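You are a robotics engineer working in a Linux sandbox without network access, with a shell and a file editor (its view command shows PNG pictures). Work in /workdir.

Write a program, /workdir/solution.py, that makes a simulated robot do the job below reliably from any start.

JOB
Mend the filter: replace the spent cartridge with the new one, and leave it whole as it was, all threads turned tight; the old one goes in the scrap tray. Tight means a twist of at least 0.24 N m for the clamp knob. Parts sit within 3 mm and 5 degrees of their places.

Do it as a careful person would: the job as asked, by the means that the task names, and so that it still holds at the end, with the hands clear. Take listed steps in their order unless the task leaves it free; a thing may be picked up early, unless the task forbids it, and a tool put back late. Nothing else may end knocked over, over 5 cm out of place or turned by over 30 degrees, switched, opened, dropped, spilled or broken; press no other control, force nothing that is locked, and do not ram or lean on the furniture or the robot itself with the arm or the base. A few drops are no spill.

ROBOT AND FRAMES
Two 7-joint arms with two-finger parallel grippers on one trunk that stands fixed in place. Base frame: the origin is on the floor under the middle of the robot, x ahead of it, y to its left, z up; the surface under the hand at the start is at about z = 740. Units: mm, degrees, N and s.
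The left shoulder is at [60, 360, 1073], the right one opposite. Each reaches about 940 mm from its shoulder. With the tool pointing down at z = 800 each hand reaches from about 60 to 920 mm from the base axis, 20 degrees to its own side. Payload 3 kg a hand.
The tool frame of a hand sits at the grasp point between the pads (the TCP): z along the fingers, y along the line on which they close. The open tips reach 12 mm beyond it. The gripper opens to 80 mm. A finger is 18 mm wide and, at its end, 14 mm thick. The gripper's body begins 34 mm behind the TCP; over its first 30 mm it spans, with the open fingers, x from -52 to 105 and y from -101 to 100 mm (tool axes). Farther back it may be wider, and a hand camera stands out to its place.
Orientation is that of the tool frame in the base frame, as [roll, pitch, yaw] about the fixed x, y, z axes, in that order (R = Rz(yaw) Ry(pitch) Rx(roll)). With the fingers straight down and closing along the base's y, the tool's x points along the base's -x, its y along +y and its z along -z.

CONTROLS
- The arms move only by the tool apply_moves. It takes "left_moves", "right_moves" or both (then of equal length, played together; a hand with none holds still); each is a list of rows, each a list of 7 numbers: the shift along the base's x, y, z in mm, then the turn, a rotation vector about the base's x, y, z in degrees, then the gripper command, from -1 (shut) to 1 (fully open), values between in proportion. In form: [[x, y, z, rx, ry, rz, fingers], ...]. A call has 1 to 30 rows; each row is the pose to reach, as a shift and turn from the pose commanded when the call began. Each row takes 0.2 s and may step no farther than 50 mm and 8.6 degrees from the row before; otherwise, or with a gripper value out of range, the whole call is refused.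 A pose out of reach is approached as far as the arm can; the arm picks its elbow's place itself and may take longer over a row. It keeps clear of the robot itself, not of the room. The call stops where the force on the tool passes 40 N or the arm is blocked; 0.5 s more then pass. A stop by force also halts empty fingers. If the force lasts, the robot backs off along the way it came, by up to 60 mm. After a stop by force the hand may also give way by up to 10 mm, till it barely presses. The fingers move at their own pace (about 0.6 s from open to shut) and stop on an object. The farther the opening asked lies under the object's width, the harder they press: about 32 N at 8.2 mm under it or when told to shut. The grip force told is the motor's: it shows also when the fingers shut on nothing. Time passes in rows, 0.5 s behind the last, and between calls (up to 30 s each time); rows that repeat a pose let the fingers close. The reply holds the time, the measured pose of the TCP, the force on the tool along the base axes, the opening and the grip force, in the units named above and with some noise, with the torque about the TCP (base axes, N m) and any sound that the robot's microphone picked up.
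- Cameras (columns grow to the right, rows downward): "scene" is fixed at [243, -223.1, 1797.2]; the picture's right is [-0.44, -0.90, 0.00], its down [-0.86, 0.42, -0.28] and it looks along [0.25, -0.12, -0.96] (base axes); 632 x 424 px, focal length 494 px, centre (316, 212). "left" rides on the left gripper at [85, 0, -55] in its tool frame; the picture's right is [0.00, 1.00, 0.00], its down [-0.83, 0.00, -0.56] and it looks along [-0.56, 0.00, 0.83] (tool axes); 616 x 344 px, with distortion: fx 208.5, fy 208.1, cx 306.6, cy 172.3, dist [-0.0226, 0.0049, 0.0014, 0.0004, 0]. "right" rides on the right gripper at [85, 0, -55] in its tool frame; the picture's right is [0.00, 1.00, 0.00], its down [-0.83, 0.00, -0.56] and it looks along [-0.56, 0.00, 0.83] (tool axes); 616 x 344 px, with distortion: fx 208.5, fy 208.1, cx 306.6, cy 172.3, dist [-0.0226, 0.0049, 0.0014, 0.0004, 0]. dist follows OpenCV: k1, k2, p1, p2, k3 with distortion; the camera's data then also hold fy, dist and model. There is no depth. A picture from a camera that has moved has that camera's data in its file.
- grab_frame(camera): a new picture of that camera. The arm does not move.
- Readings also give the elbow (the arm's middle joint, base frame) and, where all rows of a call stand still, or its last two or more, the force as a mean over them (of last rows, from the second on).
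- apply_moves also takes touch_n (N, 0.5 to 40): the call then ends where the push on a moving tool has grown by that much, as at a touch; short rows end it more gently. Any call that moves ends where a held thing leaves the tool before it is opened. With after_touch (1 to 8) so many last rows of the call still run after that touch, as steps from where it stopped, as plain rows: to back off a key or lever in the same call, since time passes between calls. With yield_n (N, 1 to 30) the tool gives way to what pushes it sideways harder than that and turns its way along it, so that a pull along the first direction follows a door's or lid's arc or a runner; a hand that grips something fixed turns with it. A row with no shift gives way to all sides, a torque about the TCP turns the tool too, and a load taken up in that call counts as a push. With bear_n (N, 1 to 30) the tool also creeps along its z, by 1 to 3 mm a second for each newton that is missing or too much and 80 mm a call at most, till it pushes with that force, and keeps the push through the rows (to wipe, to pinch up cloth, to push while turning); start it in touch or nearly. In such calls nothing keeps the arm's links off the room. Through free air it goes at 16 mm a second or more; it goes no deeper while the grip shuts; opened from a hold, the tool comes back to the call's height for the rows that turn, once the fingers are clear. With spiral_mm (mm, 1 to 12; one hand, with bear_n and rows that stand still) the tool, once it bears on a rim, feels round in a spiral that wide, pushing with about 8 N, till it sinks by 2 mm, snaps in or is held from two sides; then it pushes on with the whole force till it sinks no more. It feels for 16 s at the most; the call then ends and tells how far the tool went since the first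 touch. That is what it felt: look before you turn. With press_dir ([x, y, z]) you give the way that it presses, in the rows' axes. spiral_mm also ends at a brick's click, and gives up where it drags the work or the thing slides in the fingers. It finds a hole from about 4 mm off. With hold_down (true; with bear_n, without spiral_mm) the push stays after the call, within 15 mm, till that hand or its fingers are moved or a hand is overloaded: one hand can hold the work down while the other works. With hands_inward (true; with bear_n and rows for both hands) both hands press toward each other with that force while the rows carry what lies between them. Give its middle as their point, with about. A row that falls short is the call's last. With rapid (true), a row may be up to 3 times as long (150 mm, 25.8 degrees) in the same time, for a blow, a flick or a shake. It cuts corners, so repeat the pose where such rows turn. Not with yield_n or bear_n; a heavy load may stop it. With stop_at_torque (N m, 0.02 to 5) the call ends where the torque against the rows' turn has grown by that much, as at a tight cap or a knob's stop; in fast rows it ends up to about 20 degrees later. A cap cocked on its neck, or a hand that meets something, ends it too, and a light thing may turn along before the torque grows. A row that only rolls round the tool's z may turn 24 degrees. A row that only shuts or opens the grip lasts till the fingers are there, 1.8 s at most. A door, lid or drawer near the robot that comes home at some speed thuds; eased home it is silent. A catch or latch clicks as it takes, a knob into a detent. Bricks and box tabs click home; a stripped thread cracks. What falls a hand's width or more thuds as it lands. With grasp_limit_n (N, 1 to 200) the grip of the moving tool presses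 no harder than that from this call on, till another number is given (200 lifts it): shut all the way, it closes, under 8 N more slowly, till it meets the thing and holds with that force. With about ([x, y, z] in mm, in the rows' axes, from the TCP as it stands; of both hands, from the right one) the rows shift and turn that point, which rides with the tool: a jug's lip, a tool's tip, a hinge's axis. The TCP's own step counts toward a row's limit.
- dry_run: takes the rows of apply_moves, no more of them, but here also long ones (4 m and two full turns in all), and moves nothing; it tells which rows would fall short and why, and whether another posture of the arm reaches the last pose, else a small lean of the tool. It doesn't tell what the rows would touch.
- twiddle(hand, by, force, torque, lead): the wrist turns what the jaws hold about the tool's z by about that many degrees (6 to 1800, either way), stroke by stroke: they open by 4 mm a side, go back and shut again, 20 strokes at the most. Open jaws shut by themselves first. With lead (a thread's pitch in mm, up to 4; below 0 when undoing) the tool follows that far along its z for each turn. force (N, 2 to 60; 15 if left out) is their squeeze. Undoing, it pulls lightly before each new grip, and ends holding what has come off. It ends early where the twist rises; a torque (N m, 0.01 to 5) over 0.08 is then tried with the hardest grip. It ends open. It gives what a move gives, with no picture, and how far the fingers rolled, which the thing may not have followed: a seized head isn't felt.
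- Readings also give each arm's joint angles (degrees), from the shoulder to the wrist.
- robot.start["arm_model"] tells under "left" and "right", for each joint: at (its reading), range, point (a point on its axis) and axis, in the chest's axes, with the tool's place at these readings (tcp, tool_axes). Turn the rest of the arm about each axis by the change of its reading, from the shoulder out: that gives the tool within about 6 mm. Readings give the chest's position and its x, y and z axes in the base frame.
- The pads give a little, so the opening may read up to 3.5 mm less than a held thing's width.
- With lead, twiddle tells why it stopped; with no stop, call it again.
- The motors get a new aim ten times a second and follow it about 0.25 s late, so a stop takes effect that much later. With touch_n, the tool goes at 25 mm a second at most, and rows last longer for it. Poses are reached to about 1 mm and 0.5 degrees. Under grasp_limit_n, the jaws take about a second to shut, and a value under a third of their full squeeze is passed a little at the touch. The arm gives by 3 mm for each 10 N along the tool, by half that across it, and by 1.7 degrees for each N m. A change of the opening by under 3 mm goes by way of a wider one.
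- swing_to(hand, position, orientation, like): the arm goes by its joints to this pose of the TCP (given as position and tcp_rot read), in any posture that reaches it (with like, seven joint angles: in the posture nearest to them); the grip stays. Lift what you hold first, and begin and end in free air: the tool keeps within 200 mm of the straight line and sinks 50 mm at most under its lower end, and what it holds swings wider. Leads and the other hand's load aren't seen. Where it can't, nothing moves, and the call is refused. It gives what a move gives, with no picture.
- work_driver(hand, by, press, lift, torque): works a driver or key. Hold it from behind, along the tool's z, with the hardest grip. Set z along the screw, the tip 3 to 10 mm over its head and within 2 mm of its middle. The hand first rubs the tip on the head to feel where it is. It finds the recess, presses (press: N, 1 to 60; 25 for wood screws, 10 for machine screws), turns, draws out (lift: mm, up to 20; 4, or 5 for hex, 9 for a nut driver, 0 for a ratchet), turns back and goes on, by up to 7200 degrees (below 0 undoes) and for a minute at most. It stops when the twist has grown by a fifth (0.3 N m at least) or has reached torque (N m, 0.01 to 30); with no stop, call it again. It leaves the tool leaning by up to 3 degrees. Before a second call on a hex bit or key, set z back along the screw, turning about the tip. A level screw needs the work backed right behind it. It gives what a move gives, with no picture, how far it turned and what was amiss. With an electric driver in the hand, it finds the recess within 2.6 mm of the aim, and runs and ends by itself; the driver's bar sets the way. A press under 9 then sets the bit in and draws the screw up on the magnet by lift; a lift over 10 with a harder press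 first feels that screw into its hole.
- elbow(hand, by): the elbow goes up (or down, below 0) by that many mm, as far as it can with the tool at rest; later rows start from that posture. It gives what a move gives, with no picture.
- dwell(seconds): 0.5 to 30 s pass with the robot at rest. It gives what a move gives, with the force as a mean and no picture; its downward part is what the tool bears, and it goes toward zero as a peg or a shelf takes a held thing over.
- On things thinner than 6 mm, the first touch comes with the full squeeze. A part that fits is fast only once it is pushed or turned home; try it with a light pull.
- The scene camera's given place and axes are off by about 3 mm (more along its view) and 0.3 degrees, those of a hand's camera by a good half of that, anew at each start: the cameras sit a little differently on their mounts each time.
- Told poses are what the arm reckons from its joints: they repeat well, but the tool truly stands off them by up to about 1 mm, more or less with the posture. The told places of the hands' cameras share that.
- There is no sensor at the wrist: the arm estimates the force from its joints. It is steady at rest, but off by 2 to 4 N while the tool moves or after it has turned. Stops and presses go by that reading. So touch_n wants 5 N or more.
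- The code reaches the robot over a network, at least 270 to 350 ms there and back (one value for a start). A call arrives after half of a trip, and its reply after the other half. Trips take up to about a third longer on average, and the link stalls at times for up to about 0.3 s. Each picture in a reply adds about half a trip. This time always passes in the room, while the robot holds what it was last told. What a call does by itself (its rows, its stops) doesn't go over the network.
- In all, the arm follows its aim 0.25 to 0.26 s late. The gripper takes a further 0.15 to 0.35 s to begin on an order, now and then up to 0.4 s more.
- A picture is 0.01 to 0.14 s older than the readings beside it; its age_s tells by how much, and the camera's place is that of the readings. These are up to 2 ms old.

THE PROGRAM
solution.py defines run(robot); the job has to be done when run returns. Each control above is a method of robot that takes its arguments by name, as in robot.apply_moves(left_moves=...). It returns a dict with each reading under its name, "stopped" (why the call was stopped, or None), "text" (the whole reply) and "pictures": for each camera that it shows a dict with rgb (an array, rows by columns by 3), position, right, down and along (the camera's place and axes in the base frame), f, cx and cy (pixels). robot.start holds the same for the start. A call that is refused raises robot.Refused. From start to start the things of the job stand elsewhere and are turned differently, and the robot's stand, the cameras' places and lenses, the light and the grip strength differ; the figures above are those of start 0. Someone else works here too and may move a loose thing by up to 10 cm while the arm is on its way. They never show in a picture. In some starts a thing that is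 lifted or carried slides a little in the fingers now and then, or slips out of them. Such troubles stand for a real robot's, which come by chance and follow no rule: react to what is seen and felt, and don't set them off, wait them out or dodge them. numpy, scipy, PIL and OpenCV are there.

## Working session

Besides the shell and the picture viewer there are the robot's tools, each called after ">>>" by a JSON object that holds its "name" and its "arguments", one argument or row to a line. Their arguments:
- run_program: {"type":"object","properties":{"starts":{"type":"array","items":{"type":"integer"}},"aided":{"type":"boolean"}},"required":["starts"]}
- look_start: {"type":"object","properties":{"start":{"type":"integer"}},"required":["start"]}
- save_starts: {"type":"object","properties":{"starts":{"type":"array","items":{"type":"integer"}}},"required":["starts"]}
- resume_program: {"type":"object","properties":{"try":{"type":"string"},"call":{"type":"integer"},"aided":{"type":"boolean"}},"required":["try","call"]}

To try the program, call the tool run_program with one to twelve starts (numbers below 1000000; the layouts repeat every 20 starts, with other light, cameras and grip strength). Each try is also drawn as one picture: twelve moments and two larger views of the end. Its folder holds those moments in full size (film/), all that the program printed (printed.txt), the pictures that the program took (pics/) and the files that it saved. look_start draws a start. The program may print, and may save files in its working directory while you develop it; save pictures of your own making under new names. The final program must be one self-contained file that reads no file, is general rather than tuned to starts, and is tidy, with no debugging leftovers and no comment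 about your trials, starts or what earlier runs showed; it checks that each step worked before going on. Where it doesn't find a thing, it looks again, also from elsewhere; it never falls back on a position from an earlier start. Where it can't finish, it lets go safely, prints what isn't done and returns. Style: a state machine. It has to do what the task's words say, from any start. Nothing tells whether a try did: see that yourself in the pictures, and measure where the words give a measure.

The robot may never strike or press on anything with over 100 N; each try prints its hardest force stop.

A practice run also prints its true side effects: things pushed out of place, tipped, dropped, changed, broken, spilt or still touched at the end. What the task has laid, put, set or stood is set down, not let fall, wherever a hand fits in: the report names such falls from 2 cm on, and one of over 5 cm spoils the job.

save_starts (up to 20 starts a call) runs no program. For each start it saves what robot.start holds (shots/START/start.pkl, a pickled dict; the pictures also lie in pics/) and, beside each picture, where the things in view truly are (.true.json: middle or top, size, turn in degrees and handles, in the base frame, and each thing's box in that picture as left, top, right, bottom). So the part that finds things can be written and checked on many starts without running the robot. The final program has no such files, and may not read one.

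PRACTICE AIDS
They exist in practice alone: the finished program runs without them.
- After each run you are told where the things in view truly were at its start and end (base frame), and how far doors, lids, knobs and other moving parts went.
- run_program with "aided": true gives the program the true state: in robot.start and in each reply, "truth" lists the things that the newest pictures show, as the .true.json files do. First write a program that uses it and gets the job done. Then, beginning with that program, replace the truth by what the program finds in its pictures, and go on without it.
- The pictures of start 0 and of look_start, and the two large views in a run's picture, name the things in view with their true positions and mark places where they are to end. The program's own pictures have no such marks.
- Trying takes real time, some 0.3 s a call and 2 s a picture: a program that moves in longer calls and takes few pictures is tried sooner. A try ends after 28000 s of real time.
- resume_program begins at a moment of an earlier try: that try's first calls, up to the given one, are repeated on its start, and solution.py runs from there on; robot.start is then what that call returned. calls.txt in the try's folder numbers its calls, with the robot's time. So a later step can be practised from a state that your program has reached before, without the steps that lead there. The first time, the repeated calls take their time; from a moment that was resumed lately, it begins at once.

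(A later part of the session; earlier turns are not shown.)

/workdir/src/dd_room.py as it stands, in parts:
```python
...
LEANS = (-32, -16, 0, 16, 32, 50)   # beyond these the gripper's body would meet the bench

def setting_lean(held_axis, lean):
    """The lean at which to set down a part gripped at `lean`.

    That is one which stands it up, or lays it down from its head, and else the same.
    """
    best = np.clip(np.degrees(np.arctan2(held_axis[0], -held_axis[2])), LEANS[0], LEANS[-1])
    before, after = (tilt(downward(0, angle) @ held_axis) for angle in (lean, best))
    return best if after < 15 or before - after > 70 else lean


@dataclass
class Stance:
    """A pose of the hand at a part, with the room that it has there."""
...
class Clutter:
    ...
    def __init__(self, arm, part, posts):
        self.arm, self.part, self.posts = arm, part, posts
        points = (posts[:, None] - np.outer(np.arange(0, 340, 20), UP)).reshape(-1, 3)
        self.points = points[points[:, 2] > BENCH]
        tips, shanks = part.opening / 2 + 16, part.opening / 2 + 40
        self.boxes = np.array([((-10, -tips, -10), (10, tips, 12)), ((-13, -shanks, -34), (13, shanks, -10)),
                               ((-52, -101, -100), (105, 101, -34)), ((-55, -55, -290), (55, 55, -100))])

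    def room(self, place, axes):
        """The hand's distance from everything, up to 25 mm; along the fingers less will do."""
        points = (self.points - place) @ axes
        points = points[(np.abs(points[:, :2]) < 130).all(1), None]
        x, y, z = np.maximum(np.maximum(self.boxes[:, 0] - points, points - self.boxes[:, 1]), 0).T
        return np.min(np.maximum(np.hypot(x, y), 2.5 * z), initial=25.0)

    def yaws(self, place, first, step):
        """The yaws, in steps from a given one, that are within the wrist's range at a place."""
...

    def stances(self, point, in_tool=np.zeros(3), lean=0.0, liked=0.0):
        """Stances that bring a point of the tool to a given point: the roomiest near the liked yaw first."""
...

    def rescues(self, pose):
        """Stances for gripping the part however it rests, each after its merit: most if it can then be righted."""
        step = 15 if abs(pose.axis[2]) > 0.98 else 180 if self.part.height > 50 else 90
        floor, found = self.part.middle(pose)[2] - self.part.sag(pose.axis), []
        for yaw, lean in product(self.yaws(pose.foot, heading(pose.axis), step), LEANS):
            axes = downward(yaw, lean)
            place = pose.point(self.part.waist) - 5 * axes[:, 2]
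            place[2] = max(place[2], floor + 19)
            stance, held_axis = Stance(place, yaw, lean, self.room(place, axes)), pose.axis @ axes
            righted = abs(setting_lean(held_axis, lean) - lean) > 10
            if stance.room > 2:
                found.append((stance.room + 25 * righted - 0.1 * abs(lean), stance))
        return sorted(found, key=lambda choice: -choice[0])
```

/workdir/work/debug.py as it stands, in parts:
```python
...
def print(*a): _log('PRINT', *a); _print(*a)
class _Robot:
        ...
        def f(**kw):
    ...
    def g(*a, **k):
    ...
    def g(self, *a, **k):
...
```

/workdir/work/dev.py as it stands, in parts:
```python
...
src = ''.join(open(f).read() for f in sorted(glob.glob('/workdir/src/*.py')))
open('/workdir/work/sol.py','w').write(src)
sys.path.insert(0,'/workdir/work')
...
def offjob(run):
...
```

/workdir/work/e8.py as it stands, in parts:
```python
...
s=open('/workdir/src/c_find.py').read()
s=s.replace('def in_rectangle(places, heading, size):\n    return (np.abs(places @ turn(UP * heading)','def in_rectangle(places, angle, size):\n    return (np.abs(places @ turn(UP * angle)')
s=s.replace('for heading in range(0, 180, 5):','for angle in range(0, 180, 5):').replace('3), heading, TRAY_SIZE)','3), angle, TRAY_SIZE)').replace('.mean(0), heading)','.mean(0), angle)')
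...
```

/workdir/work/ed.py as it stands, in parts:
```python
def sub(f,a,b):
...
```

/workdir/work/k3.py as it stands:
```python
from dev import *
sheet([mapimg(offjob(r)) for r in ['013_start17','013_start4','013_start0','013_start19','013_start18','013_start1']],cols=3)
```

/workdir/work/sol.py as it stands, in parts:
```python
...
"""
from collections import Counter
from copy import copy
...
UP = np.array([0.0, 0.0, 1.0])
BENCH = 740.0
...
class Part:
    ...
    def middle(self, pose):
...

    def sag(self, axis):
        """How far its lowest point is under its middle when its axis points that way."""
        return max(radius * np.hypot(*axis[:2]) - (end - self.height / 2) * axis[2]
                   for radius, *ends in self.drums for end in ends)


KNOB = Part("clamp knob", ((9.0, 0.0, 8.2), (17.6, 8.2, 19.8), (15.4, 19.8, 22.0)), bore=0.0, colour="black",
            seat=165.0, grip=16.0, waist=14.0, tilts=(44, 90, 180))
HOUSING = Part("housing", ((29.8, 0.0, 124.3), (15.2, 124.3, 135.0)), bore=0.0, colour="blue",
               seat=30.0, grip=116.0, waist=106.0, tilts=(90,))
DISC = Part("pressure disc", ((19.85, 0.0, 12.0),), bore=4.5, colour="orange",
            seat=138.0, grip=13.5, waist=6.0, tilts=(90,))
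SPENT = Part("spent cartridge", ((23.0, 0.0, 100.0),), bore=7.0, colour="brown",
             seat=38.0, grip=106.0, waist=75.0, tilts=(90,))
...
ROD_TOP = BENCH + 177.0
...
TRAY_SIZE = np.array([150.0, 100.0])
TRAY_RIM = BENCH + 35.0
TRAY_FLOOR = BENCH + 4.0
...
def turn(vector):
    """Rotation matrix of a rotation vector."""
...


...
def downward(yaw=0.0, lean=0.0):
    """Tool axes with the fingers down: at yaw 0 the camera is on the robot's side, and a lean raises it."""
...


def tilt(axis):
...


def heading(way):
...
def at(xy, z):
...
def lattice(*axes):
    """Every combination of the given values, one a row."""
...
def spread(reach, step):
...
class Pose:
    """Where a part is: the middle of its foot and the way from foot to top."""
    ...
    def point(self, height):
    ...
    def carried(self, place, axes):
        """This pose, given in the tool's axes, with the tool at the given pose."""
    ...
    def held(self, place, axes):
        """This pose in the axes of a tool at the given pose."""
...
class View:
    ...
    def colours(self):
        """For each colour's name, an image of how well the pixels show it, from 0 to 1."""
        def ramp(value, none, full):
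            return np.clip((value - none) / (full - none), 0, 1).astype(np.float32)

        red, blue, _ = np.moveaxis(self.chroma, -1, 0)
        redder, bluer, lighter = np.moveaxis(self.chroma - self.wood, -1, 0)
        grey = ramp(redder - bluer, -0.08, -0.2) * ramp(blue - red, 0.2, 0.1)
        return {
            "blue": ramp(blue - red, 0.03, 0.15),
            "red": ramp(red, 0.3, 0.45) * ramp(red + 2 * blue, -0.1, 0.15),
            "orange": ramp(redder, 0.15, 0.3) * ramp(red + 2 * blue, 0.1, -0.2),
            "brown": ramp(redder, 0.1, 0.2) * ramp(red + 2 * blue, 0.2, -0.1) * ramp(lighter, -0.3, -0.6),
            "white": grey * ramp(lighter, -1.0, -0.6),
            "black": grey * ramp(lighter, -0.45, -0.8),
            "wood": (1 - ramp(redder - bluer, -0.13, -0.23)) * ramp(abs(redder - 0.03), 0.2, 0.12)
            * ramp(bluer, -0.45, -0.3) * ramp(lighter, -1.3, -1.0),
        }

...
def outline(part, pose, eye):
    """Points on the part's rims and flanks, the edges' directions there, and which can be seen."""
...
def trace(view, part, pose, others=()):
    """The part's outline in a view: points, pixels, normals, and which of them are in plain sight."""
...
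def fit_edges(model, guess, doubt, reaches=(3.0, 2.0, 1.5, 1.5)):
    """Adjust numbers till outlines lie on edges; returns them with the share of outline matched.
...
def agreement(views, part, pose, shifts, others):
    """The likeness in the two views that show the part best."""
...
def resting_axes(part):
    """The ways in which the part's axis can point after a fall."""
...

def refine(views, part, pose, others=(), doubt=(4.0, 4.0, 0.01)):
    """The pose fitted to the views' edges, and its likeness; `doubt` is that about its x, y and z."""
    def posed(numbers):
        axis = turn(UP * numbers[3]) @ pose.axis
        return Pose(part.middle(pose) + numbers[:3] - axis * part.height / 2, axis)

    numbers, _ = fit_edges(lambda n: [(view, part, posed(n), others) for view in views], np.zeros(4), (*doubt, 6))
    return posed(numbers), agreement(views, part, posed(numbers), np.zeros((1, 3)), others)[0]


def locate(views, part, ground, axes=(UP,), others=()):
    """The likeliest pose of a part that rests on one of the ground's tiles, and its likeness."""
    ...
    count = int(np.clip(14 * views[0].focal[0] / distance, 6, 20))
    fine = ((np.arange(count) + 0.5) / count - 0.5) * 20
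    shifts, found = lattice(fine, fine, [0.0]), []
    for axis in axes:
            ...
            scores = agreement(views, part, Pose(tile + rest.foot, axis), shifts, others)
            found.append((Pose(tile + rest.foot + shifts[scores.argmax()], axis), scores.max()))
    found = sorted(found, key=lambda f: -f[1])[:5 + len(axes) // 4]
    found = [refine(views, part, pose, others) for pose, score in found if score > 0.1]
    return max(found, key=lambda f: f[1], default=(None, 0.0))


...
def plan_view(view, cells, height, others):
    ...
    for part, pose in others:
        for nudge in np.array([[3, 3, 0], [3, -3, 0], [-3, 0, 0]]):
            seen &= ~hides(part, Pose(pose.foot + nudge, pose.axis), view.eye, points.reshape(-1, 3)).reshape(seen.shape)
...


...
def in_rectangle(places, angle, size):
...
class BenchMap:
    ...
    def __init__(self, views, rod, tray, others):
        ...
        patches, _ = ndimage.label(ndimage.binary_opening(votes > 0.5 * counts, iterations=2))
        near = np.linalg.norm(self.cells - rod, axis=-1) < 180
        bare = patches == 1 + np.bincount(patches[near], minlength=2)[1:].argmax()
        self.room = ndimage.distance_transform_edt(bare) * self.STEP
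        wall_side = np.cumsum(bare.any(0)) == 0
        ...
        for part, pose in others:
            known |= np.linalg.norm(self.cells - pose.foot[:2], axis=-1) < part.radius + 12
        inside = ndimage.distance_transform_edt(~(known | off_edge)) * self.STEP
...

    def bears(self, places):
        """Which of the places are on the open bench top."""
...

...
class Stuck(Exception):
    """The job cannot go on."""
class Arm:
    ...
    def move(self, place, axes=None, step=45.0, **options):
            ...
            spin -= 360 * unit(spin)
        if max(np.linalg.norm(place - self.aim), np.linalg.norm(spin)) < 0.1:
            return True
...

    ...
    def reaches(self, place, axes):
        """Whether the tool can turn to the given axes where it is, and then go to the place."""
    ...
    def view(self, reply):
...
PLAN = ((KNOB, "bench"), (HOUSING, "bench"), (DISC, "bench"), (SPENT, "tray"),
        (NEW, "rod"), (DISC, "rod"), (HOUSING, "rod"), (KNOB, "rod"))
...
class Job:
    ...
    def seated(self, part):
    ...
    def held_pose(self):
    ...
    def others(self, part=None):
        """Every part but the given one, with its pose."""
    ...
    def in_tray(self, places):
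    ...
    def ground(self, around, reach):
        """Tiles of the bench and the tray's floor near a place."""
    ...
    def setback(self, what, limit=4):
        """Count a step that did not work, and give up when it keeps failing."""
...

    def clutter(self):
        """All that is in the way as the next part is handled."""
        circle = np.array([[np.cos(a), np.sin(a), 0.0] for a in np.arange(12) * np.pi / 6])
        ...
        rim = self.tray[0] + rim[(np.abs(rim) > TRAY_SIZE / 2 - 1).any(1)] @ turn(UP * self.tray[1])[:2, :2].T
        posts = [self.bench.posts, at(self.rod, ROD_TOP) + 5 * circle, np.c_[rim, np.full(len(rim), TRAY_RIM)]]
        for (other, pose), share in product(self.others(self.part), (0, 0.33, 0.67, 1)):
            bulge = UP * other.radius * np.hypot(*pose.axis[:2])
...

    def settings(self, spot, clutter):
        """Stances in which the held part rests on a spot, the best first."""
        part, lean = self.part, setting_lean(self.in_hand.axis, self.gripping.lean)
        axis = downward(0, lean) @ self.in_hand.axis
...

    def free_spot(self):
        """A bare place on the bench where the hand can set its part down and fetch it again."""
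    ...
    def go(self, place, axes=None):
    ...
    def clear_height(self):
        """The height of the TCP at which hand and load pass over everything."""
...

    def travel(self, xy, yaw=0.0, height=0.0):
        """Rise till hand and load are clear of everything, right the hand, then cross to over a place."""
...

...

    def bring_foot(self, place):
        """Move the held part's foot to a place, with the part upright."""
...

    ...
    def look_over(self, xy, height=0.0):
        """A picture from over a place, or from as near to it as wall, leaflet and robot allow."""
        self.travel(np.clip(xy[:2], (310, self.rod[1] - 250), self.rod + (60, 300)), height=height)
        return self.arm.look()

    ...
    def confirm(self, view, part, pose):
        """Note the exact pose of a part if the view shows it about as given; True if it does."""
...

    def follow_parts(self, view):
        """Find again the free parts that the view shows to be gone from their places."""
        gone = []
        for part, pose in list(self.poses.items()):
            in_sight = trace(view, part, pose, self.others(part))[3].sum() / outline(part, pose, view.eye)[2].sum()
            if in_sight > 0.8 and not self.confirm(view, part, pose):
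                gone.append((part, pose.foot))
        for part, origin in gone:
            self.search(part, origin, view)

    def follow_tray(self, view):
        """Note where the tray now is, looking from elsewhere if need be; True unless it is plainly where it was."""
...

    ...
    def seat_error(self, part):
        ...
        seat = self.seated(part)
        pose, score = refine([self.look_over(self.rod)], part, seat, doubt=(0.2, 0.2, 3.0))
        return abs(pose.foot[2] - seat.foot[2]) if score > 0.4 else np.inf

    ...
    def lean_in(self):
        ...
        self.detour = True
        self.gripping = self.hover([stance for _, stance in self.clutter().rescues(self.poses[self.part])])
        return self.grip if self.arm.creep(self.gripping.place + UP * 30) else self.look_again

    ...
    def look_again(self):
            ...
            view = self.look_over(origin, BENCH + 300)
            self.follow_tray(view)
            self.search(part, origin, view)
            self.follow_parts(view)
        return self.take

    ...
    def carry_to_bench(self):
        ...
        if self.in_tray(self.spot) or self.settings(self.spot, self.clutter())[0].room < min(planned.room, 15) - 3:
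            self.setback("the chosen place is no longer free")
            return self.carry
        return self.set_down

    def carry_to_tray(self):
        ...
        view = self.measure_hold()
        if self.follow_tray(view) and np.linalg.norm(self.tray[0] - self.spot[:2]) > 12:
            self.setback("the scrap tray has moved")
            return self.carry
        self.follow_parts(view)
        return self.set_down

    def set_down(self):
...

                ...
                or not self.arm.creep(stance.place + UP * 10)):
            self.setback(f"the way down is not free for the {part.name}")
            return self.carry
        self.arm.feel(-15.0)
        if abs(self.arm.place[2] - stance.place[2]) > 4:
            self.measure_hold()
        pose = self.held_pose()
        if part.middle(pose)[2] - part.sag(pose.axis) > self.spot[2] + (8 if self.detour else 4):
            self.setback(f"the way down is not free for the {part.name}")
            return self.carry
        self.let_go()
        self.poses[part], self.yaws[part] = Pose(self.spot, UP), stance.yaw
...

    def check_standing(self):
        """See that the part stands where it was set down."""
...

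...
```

```bash
cd /workdir && cat > work/e9.py <<'EOF'
import sys; sys.path.insert(0,'/workdir/work')
from ed import *
R='src/dd_room.py'
sub('b','ramp(redder, 0.1, 0.2) * ramp(red + 2 * blue, 0.2, -0.1) * ramp(lighter, -0.3, -0.6)','ramp(redder, 0.0, 0.06) * ramp(red + 2 * blue, 0.2, -0.1) * ramp(lighter, -0.2, -0.4)')
block('c','def refine(','def locate(','''def refine(views, part, pose, others=(), doubt=(4.0, 4.0, 0.01)):
    """The pose fitted to the edges, its likeness and how closely it fits; `doubt` is that about x, y and z."""
    def posed(numbers):
        axis = turn(UP * numbers[3]) @ pose.axis
        return Pose(part.middle(pose) + numbers[:3] - axis * part.height / 2, axis)

    numbers, share = fit_edges(lambda n: [(view, part, posed(n), others) for view in views], np.zeros(4), (*doubt, 6))
    return posed(numbers), agreement(views, part, posed(numbers), np.zeros((1, 3)), others)[0], share


''')
sub('c','''    found = sorted(found, key=lambda f: -f[1])[:5 + len(axes) // 4]
    found = [refine(views, part, pose, others) for pose, score in found if score > 0.1]
    return max(found, key=lambda f: f[1], default=(None, 0.0))''','''    fitted = [refine(views, part, pose, others) for alike in found.values()
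              for pose, score in sorted(alike, key=lambda f: -f[1])[:5] if score > 0.1]
    return max(fitted, key=lambda f: f[1] * f[2] ** 2, default=(None, 0.0))[:2]''')
sub('c','shifts, found = lattice(fine, fine, [0.0]), []','shifts, found = lattice(fine, fine, [0.0]), defaultdict(list)')
sub('c','            found.append((Pose(tile + rest.foot + shifts','            found[round(tilt(axis))].append((Pose(tile + rest.foot + shifts')
sub('a','import Counter','import Counter, defaultdict')
sub('e','pose, score = refine([self.look_over','pose, score, _ = refine([self.look_over')
block('c','        self.room = ndimage','    def bears(','''        bare = ndimage.binary_closing(bare, iterations=2)
        self.room = ndimage.distance_transform_edt(bare) * self.STEP
        wall_side = np.cumsum(bare.any(0)) == 0
        front = np.median(bare.argmax(0)[near.any(0)]) + 2
        off_edge = (np.arange(len(bare)) < front)[:, None] & ~bare & ~wall_side
        known = bare | (self.away(rod) < 90) | in_rectangle(self.cells - tray[0], tray[1], TRAY_SIZE + 50)
        for part, pose in others:
            if part not in (KNOB, HOUSING, DISC, SPENT):
                known |= self.away(pose.foot) < part.radius + 15
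        inside = ndimage.distance_transform_edt(~(known | off_edge)) * self.STEP
        self.top = (inside < 20) & ~off_edge & (self.away(rod) > 50)
        heights = BENCH + 30 + np.minimum(np.where(wall_side, 30, 3) * np.maximum(inside - 20, 0), 300)
        keep = (inside > 0) & (inside < np.where(wall_side, 50, 100))
        keep[1::2] = keep[:, 1::2] = False
        self.posts = np.c_[self.cells[keep], heights[keep]]

    def away(self, place):
        return np.linalg.norm(self.cells - place[:2], axis=-1)

    def block(self, place):
        """Note that a place which looked bare is not."""
        self.room = np.minimum(self.room, self.away(place))

''')
sub('c','''            if part not in (KNOB, HOUSING, DISC, SPENT):
                known |=''','''            known |=''')
sub('c','near = np.linalg.norm(self.cells - rod, axis=-1) < 180','near = self.away(rod) < 180')
sub('c','''        for nudge in np.array([[3, 3, 0], [3, -3, 0], [-3, 0, 0]]):''','''        for nudge in lattice([-4, 4], [-4, 4], [0]):''')
block(R,'        tips, shanks =','    def room(','''        half = part.opening / 2
        self.boxes = np.array([((-10, -half - 15, -10), (10, half + 15, 12)),     # finger tips
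                               ((-12, -half - 28, -34), (12, half + 28, -10)),    # finger shanks
                               ((-30, -102, -115), (30, 102, -34)),               # palm
                               ((-52, -22, -115), (105, 22, -42)),                # camera and its bracket
                               ((-46, -46, -155), (72, 72, -115)),                # flange
                               ((-55, -55, -290), (55, 55, -155))])               # wrist

''')
block(R,'    def rescues(',None,'''    def rescues(self, pose):
        """Stances for gripping the part however it rests, each after its merit: most if it can then be righted."""
        part, found = self.part, []
        step = 15 if abs(pose.axis[2]) > 0.98 else 180 if part.height > 50 else 90
        heights = (part.waist, part.height / 2, part.height - part.waist) if step == 180 else (part.waist,)
        for yaw, lean, height in product(self.yaws(pose.foot, heading(pose.axis), step), LEANS, heights):
            axes = downward(yaw, lean)
            place = pose.point(height) - 5 * axes[:, 2]
            place[2] = max(place[2], part.middle(pose)[2] - part.sag(pose.axis) + 19)
            stance = Stance(place, yaw, lean, self.room(place, axes))
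            righted = abs(setting_lean(part, pose.held(place, axes), lean) - lean) > 10
            if stance.room > 2:
                found.append((stance.room + 25 * righted - 0.1 * abs(lean), stance))
        return sorted(found, key=lambda choice: -choice[0])
''')
block(R,'def setting_lean(','@dataclass','''def setting_lean(part, in_hand, lean):
    """The lean at which to set down a part that was gripped at `lean`.

    That is one which stands it up, or lays it down from its head, and else the same.
    """
    best = np.clip(np.degrees(np.arctan2(in_hand.axis[0], -in_hand.axis[2])), LEANS[0], LEANS[-1])
    before, after = (tilt(downward(0, angle) @ in_hand.axis) for angle in (lean, best))
    return best if after < 15 or before - after > 70 else lean


''')
sub(R,'setting_lean(part, in_hand, lean):','setting_lean(in_hand, lean):')
sub(R,'setting_lean(part, pose.held','setting_lean(pose.held')
sub(R,'''            stance = Stance(place, yaw, lean, self.room(place, axes))
            righted = abs(setting_lean(pose.held(place, axes), lean) - lean) > 10
            if stance.room > 2:''','''            stance, in_hand = Stance(place, yaw, lean, self.room(place, axes)), pose.held(place, axes)
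            righted = abs(setting_lean(in_hand, lean) - lean) > 10
            if stance.room > 2 and part.lowest(in_hand) > -32:''')
sub(R,'part.middle(pose)[2] - part.sag(pose.axis) + 19','part.lowest(pose) + 19')
sub('a','''                   for radius, *ends in self.drums for end in ends)
''','''                   for radius, *ends in self.drums for end in ends)

    def lowest(self, pose):
        """The least z of any of its points."""
        return self.middle(pose)[2] - self.sag(pose.axis)
''')
sub('e','setting_lean(self.in_hand.axis, ','setting_lean(self.in_hand, ')
sub('e','''        pose = self.held_pose()
        if part.middle(pose)[2] - part.sag(pose.axis) > self.spot[2] + (8 if self.detour else 4):
            self.setback(f"the way down is not free for the {part.name}")
            return self.carry
''','''        if part.lowest(self.held_pose()) > self.spot[2] + (8 if self.detour else 4):
            return self.change_spot
''')
sub('e','''            self.setback(f"the way down is not free for the {part.name}")
            return self.carry
''','''            return self.change_spot
''')
sub('e','''    def check_standing(self):''','''    def change_spot(self):
        """Give up a place that the held part did not come down to."""
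        self.setback(f"the place for the {self.part.name} is no longer free")
        self.bench.block(self.spot)
        return self.carry

    def check_standing(self):''')
sub('e','''            self.setback("the chosen place is no longer free")
            return self.carry
''','''            return self.change_spot
''')
sub('e','''        if self.follow_tray(view) and np.linalg.norm(self.tray[0] - self.spot[:2]) > 12:
            self.setback("the scrap tray has moved")
            return self.carry
        self.follow_parts(view)
        return self.set_down''','''        self.follow_tray(view)
        self.follow_parts(view)
        return self.set_down if np.linalg.norm(self.tray[0] - self.spot[:2]) < 12 else self.change_spot''')
sub('e','''    def clutter(self):
        """All that is in the way as the next part is handled."""''','''    def clutter(self, above=BENCH):
        """All that is in the way as the next part is handled; of unknown things, those that may be above a height."""''')
sub('e','''        posts = [self.bench.posts, at(self.rod, ROD_TOP) + 5 * circle, np.c_[rim, np.full(len(rim), TRAY_RIM)]]
''','''        base = lattice(spread(60, 10), spread(60, 10), [0.0])
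        posts = [self.bench.posts[self.bench.posts[:, 2] > above], np.c_[rim, np.full(len(rim), TRAY_RIM)],
                 self.seated(HOUSING).foot + base[np.linalg.norm(base, axis=1) < 68], at(self.rod, ROD_TOP) + 5 * circle]
''')
sub('e','''        self.gripping = self.hover([stance for _, stance in self.clutter().rescues(self.poses[self.part])])
''','''        pose = self.poses[self.part]
        rescues = self.clutter().rescues(pose) or self.clutter(above=BENCH + 30).rescues(pose)
        self.gripping = self.hover([stance for _, stance in rescues])
''')
block('e','    def travel(','    def bring_foot(','''    def in_open(self, xy):
        """The nearest place at which the hand can turn clear of wall, leaflet and robot."""
        return np.clip(xy[:2], (310, self.rod[1] - 250), self.rod + (60, 300))

    def travel(self, xy, yaw=0.0, height=0.0):
        """Rise clear of everything, right the hand, and cross to the open place nearest the given one."""
        clear, leaning = self.clear_height(), tilt(-self.arm.aim_axes[:, 2]) > 10
        if self.arm.aim[2] < clear - 5:
            self.go(at(self.arm.aim, clear + 40 * leaning))
        self.go(at(self.in_open(self.arm.aim), self.arm.aim[2]))
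        if leaning:
            self.go(self.arm.aim, downward(heading(self.arm.aim_axes[:, 1]) - 90))
        self.go(at(self.in_open(xy), max(clear, height)), downward(yaw))

    def hover(self, stances):
        """Bring the hand high over the first of the stances that the arm reaches; returns that one."""
        for stance in stances[:6]:
            leaning = abs(stance.lean) > 10
            self.travel(stance.place, stance.yaw, self.clear_height() + 40 * leaning)
            if not leaning or self.arm.reaches(stance.place, stance.axes):
                self.go(self.arm.aim, stance.axes)
                self.go(at(stance.place, self.arm.aim[2]))
                return stance
        raise Stuck(f"the hand has no room to handle the {self.part.name}")

''')
sub('e','''        """A picture from over a place, or from as near to it as wall, leaflet and robot allow."""
        self.travel(np.clip(xy[:2], (310, self.rod[1] - 250), self.rod + (60, 300)), height=height)
''','''        self.travel(xy, height=height)
''')
block('e','    def follow_parts(','    def follow_tray(','''    def follow_parts(self, view):
        """Note the new places of free parts that the view shows to have been moved."""
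        for part, pose in list(self.poses.items()):
            in_sight = trace(view, part, pose, self.others(part))[3].sum() / outline(part, pose, view.eye)[2].sum()
            if in_sight > 0.8 and not self.confirm(view, part, pose):
                pose, score = locate([view], part, self.ground(pose.foot, 130), others=self.others(part))
                if score > 0.5:
                    self.poses[part] = pose

''')
sub('d','np.linalg.norm(spin)) < 0.1:','np.linalg.norm(spin) / 3) < 0.1:')
EOF
python3 work/e9.py && cd work && python3 k3.py && cat > k6.py <<'EOF'
from dev import *
rng=np.random.default_rng(0); from collections import Counter
C=Counter()
for r in sys.argv[1:]:
    j=offjob(r)
    j.gripping=Stance(None,0,0,0)
    for part,goal in PLAN:
        j.plan=[(part,goal)]; origin=j.poses.get(part,j.seated(part)).foot
        j.poses.pop(part,None)
        if part in j.stack: j.stack.remove(part)
        for trial in range(5):
            ax=resting_axes(part); tl=rng.choice([0,90,90,180] if part==KNOB else [0] if part==DISC else [0,90,90])
            for _ in range(200):
                axis=turn(UP*rng.uniform(0,360))@turn([0,tl,0])@UP
                mid=at(origin[:2]+rng.normal(0,60,2),BENCH+part.sag(axis)); pose=Pose(mid-axis*part.height/2,axis)
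                P=j.clutter().posts
                ok=j.bench.bears(mid[None])[0] and not j.in_tray(mid) and all(np.linalg.norm((P-pose.point(s*part.height))[:,:2],axis=1).min()>part.radius for s in (0.2,.5,.8))
                if ok: break
            steps=0; res='ok'
            while True:
                cl=j.clutter()
                if tilt(pose.axis)<10 and cl.stances(pose.point(part.grip))[0].room>=2: break
                rs=cl.rescues(pose)
                if not rs: rs=j.clutter(BENCH+30).rescues(pose); res='low'
                if not rs: res='NOGRIP'; break
                steps+=1
                if steps>5: res='LOOP'; break
                j.gripping=g=rs[0][1]; j.in_hand=pose.held(g.place,g.axes)
                try: spot=j.free_spot()
                except Stuck: res='NOSPOT'; break
                st=j.settings(spot,cl)
                if tilt(st[0].axes@j.in_hand.axis)>30:
                    st.sort(key=lambda s:10*min(s.room,8)+max((m for m,_ in cl.rescues(j.in_hand.carried(s.place,s.axes))),default=0),reverse=True)
                pose=j.in_hand.carried(st[0].place,st[0].axes); t=round(tilt(pose.axis)/90)*90
                axis=turn(UP*heading(pose.axis))@turn([0,t,0])@UP; pose=Pose(spot+UP*part.sag(axis)-axis*part.height/2,axis)
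            C[(part.name,int(tl),res,steps)]+=1
            if res.isupper(): print(r,part.name,goal,tl,res,steps,mid[:2]-j.rod,round(heading(axis)),{p.name[:4]:(q.foot[:2]-j.rod).round().tolist() for p,q in j.poses.items()})
        j.gripping=Stance(None,0,0,0); j.in_hand=Pose(UP*part.grip,-UP)
        if goal=='bench': j.poses[part]=Pose(j.free_spot(),UP)
        elif goal=='tray': j.poses[part]=Pose(at(j.tray[0],TRAY_FLOOR),UP)
        else: j.stack.append(part)
pickle.dump(C,open(f'/tmp/mc_{sys.argv[1]}.pkl','wb'))
EOF
nproc; time (for s in 17 4 0 19 18 1; do OMP_NUM_THREADS=1 python3 k6.py 013_start$s & done; wait); python3 -c "
import pickle,glob,collections
C=sum((pickle.load(open(f,'rb')) for f in glob.glob('/tmp/mc_*')),collections.Counter())
for k in sorted(C): print(k,C[k])"
```

```text
2
013_start18 clamp knob bench 180 NOGRIP 0 [21.7  78.24] -67 {'new ': [69.0, 133.0]}
013_start18 clamp knob bench 90 NOGRIP 0 [-7.71 81.99] 152 {'new ': [69.0, 133.0]}
013_start18 clamp knob bench 0 NOGRIP 0 [ 89.61 -75.54] 0 {'new ': [69.0, 133.0]}
013_start18 clamp knob bench 90 NOGRIP 0 [80.75 46.88] 116 {'new ': [69.0, 133.0]}
013_start18 clamp knob bench 180 NOGRIP 0 [78.91 21.44] 30 {'new ': [69.0, 133.0]}
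013_start18 pressure disc bench 0 NOGRIP 0 [-29.34 105.64] 0 {'new ': [69.0, 133.0], 'clam': [-72.0, 140.0], 'hous': [-120.0, 68.0]}
013_start18 pressure disc bench 0 NOGRIP 0 [ 63.98 -55.3 ] 0 {'new ': [69.0, 133.0], 'clam': [-72.0, 140.0], 'hous': [-120.0, 68.0]}
013_start18 new cartridge rod 90 LOOP 6 [ 38.26 154.14] 75 {'clam': [-72.0, 140.0], 'hous': [-120.0, 68.0], 'pres': [0.0, 212.0], 'spen': [-60.0, -156.0]}
013_start1 clamp knob bench 180 NOGRIP 0 [21.7  78.24] -67 {'new ': [-79.0, 117.0]}
013_start1 clamp knob bench 90 NOGRIP 0 [ 81.99 -39.91] 10 {'new ': [-79.0, 117.0]}
013_start1 clamp knob bench 0 NOGRIP 0 [ 89.61 -75.54] 0 {'new ': [-79.0, 117.0]}
013_start1 housing bench 90 NOGRIP 0 [-116.66  -78.47] -172 {'new ': [-79.0, 117.0], 'clam': [48.0, 164.0]}
013_start1 pressure disc bench 0 NOGRIP 0 [-25.07  83.05] 0 {'new ': [-79.0, 117.0], 'clam': [48.0, 164.0], 'hous': [-132.0, 20.0]}
013_start1 pressure disc bench 0 NOGRIP 0 [ 64.83 -89.99] 0 {'new ': [-79.0, 117.0], 'clam': [48.0, 164.0], 'hous': [-132.0, 20.0]}
013_start1 spent cartridge tray 90 NOGRIP 0 [  28.63 -150.98] -71 {'new ': [-79.0, 117.0], 'clam': [48.0, 164.0], 'hous': [-132.0, 20.0], 'pres': [-120.0, 212.0]}
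013_start19 clamp knob bench 180 NOGRIP 0 [21.7  78.24] -67 {'new ': [-22.0, 211.0]}
013_start19 clamp knob bench 90 NOGRIP 0 [   2.48 -139.5 ] -66 {'new ': [-22.0, 211.0]}
013_start19 pressure disc bench 0 NOGRIP 0 [-28.59  83.34] 0 {'new ': [-22.0, 211.0], 'clam': [108.0, 116.0], 'hous': [-96.0, 116.0]}
013_start19 spent cartridge tray 90 LOOP 6 [  -4.64 -121.  ] -105 {'new ': [-22.0, 211.0], 'clam': [108.0, 116.0], 'hous': [-96.0, 116.0], 'pres': [84.0, -124.0]}
013_start4 clamp knob bench 180 NOGRIP 0 [21.7  78.24] -67 {'new ': [-50.0, 201.0]}
013_start4 clamp knob bench 90 NOGRIP 0 [-7.71 81.99] 152 {'new ': [-50.0, 201.0]}
013_start4 clamp knob bench 0 NOGRIP 0 [-18.84  87.48] 0 {'new ': [-50.0, 201.0]}
013_start4 housing bench 90 LOOP 6 [-116.1  -14.4] -60 {'new ': [-50.0, 201.0], 'clam': [-120.0, 104.0]}
013_start4 pressure disc bench 0 NOGRIP 0 [  27.22 -101.41] 0 {'new ': [-50.0, 201.0], 'clam': [-120.0, 104.0], 'hous': [60.0, 176.0]}
013_start4 pressure disc bench 0 NOGRIP 0 [  24.52 -102.81] 0 {'new ': [-50.0, 201.0], 'clam': [-120.0, 104.0], 'hous': [60.0, 176.0]}
013_start4 spent cartridge tray 90 LOOP 6 [-101.88    1.85] -45 {'new ': [-50.0, 201.0], 'clam': [-120.0, 104.0], 'hous': [60.0, 176.0], 'pres': [-36.0, -292.0]}
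013_start4 spent cartridge tray 90 NOGRIP 0 [-64.45  83.95] 81 {'new ': [-50.0, 201.0], 'clam': [-120.0, 104.0], 'hous': [60.0, 176.0], 'pres': [-36.0, -292.0]}
013_start4 spent cartridge tray 90 NOGRIP 0 [  21.26 -141.63] 107 {'new ': [-50.0, 201.0], 'clam': [-120.0, 104.0], 'hous': [60.0, 176.0], 'pres': [-36.0, -292.0]}
013_start4 housing rod 90 LOOP 6 [-92.75 155.56] -15 {'clam': [-120.0, 104.0], 'spen': [-88.0, -141.0]}
013_start4 housing rod 90 LOOP 6 [ 57.36 171.36] -15 {'clam': [-120.0, 104.0], 'spen': [-88.0, -141.0]}
013_start17 pressure disc bench 0 NOGRIP 0 [ 98.6  -76.96] 0 {'new ': [-80.0, 105.0], 'clam': [72.0, 140.0], 'hous': [96.0, -136.0]}
013_start17 spent cartridge tray 90 LOOP 6 [-186.38  -68.54] -105 {'new ': [-80.0, 105.0], 'clam': [72.0, 140.0], 'hous': [96.0, -136.0], 'pres': [-12.0, 200.0]}
013_start17 spent cartridge tray 90 NOGRIP 0 [ 73.79 -66.32] 69 {'new ': [-80.0, 105.0], 'clam': [72.0, 140.0], 'hous': [96.0, -136.0], 'pres': [-12.0, 200.0]}
013_start17 new cartridge rod 90 LOOP 6 [-97.77 123.  ] -105 {'clam': [72.0, 140.0], 'hous': [96.0, -136.0], 'pres': [-12.0, 200.0], 'spen': [-88.0, -192.0]}
('clamp knob', 0, 'NOGRIP', 0) 3
('clamp knob', 0, 'ok', 0) 8
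('clamp knob', 0, 'ok', 1) 2
('clamp knob', 90, 'NOGRIP', 0) 5
('clamp knob', 90, 'ok', 1) 8
('clamp knob', 90, 'ok', 2) 12
('clamp knob', 180, 'NOGRIP', 0) 5
('clamp knob', 180, 'ok', 2) 2
('clamp knob', 180, 'ok', 3) 4
('clamp knob', 180, 'ok', 4) 1
('housing', 0, 'ok', 0) 19
('housing', 90, 'LOOP', 6) 3
('housing', 90, 'NOGRIP', 0) 1
('housing', 90, 'low', 2) 2
('housing', 90, 'ok', 1) 13
('housing', 90, 'ok', 2) 12
('new cartridge', 0, 'ok', 0) 10
('new cartridge', 90, 'LOOP', 6) 2
('new cartridge', 90, 'low', 2) 1
('new cartridge', 90, 'ok', 1) 6
('new cartridge', 90, 'ok', 2) 5
('new cartridge', 90, 'ok', 3) 1
('pressure disc', 0, 'NOGRIP', 0) 8
('pressure disc', 0, 'ok', 0) 35
('pressure disc', 0, 'ok', 1) 7
('spent cartridge', 0, 'ok', 0) 7
('spent cartridge', 90, 'LOOP', 6) 3
('spent cartridge', 90, 'NOGRIP', 0) 4
('spent cartridge', 90, 'low', 1) 1
('spent cartridge', 90, 'ok', 1) 4
('spent cartridge', 90, 'ok', 2) 5
('spent cartridge', 90, 'ok', 3) 1Traceback (most recent call last):
  File "/workdir/work/k6.py", line 1, in <module>
    from dev import *
  File "/workdir/work/dev.py", line 62, in <module>
    PARTS={p.name:p for p in (KNOB,HOUSING,DISC,SPENT,NEW)}
                              ^^^^
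NameError: name 'KNOB' is not defined

real	1m7.722s
user	2m7.221s
sys	0m0.930s
```

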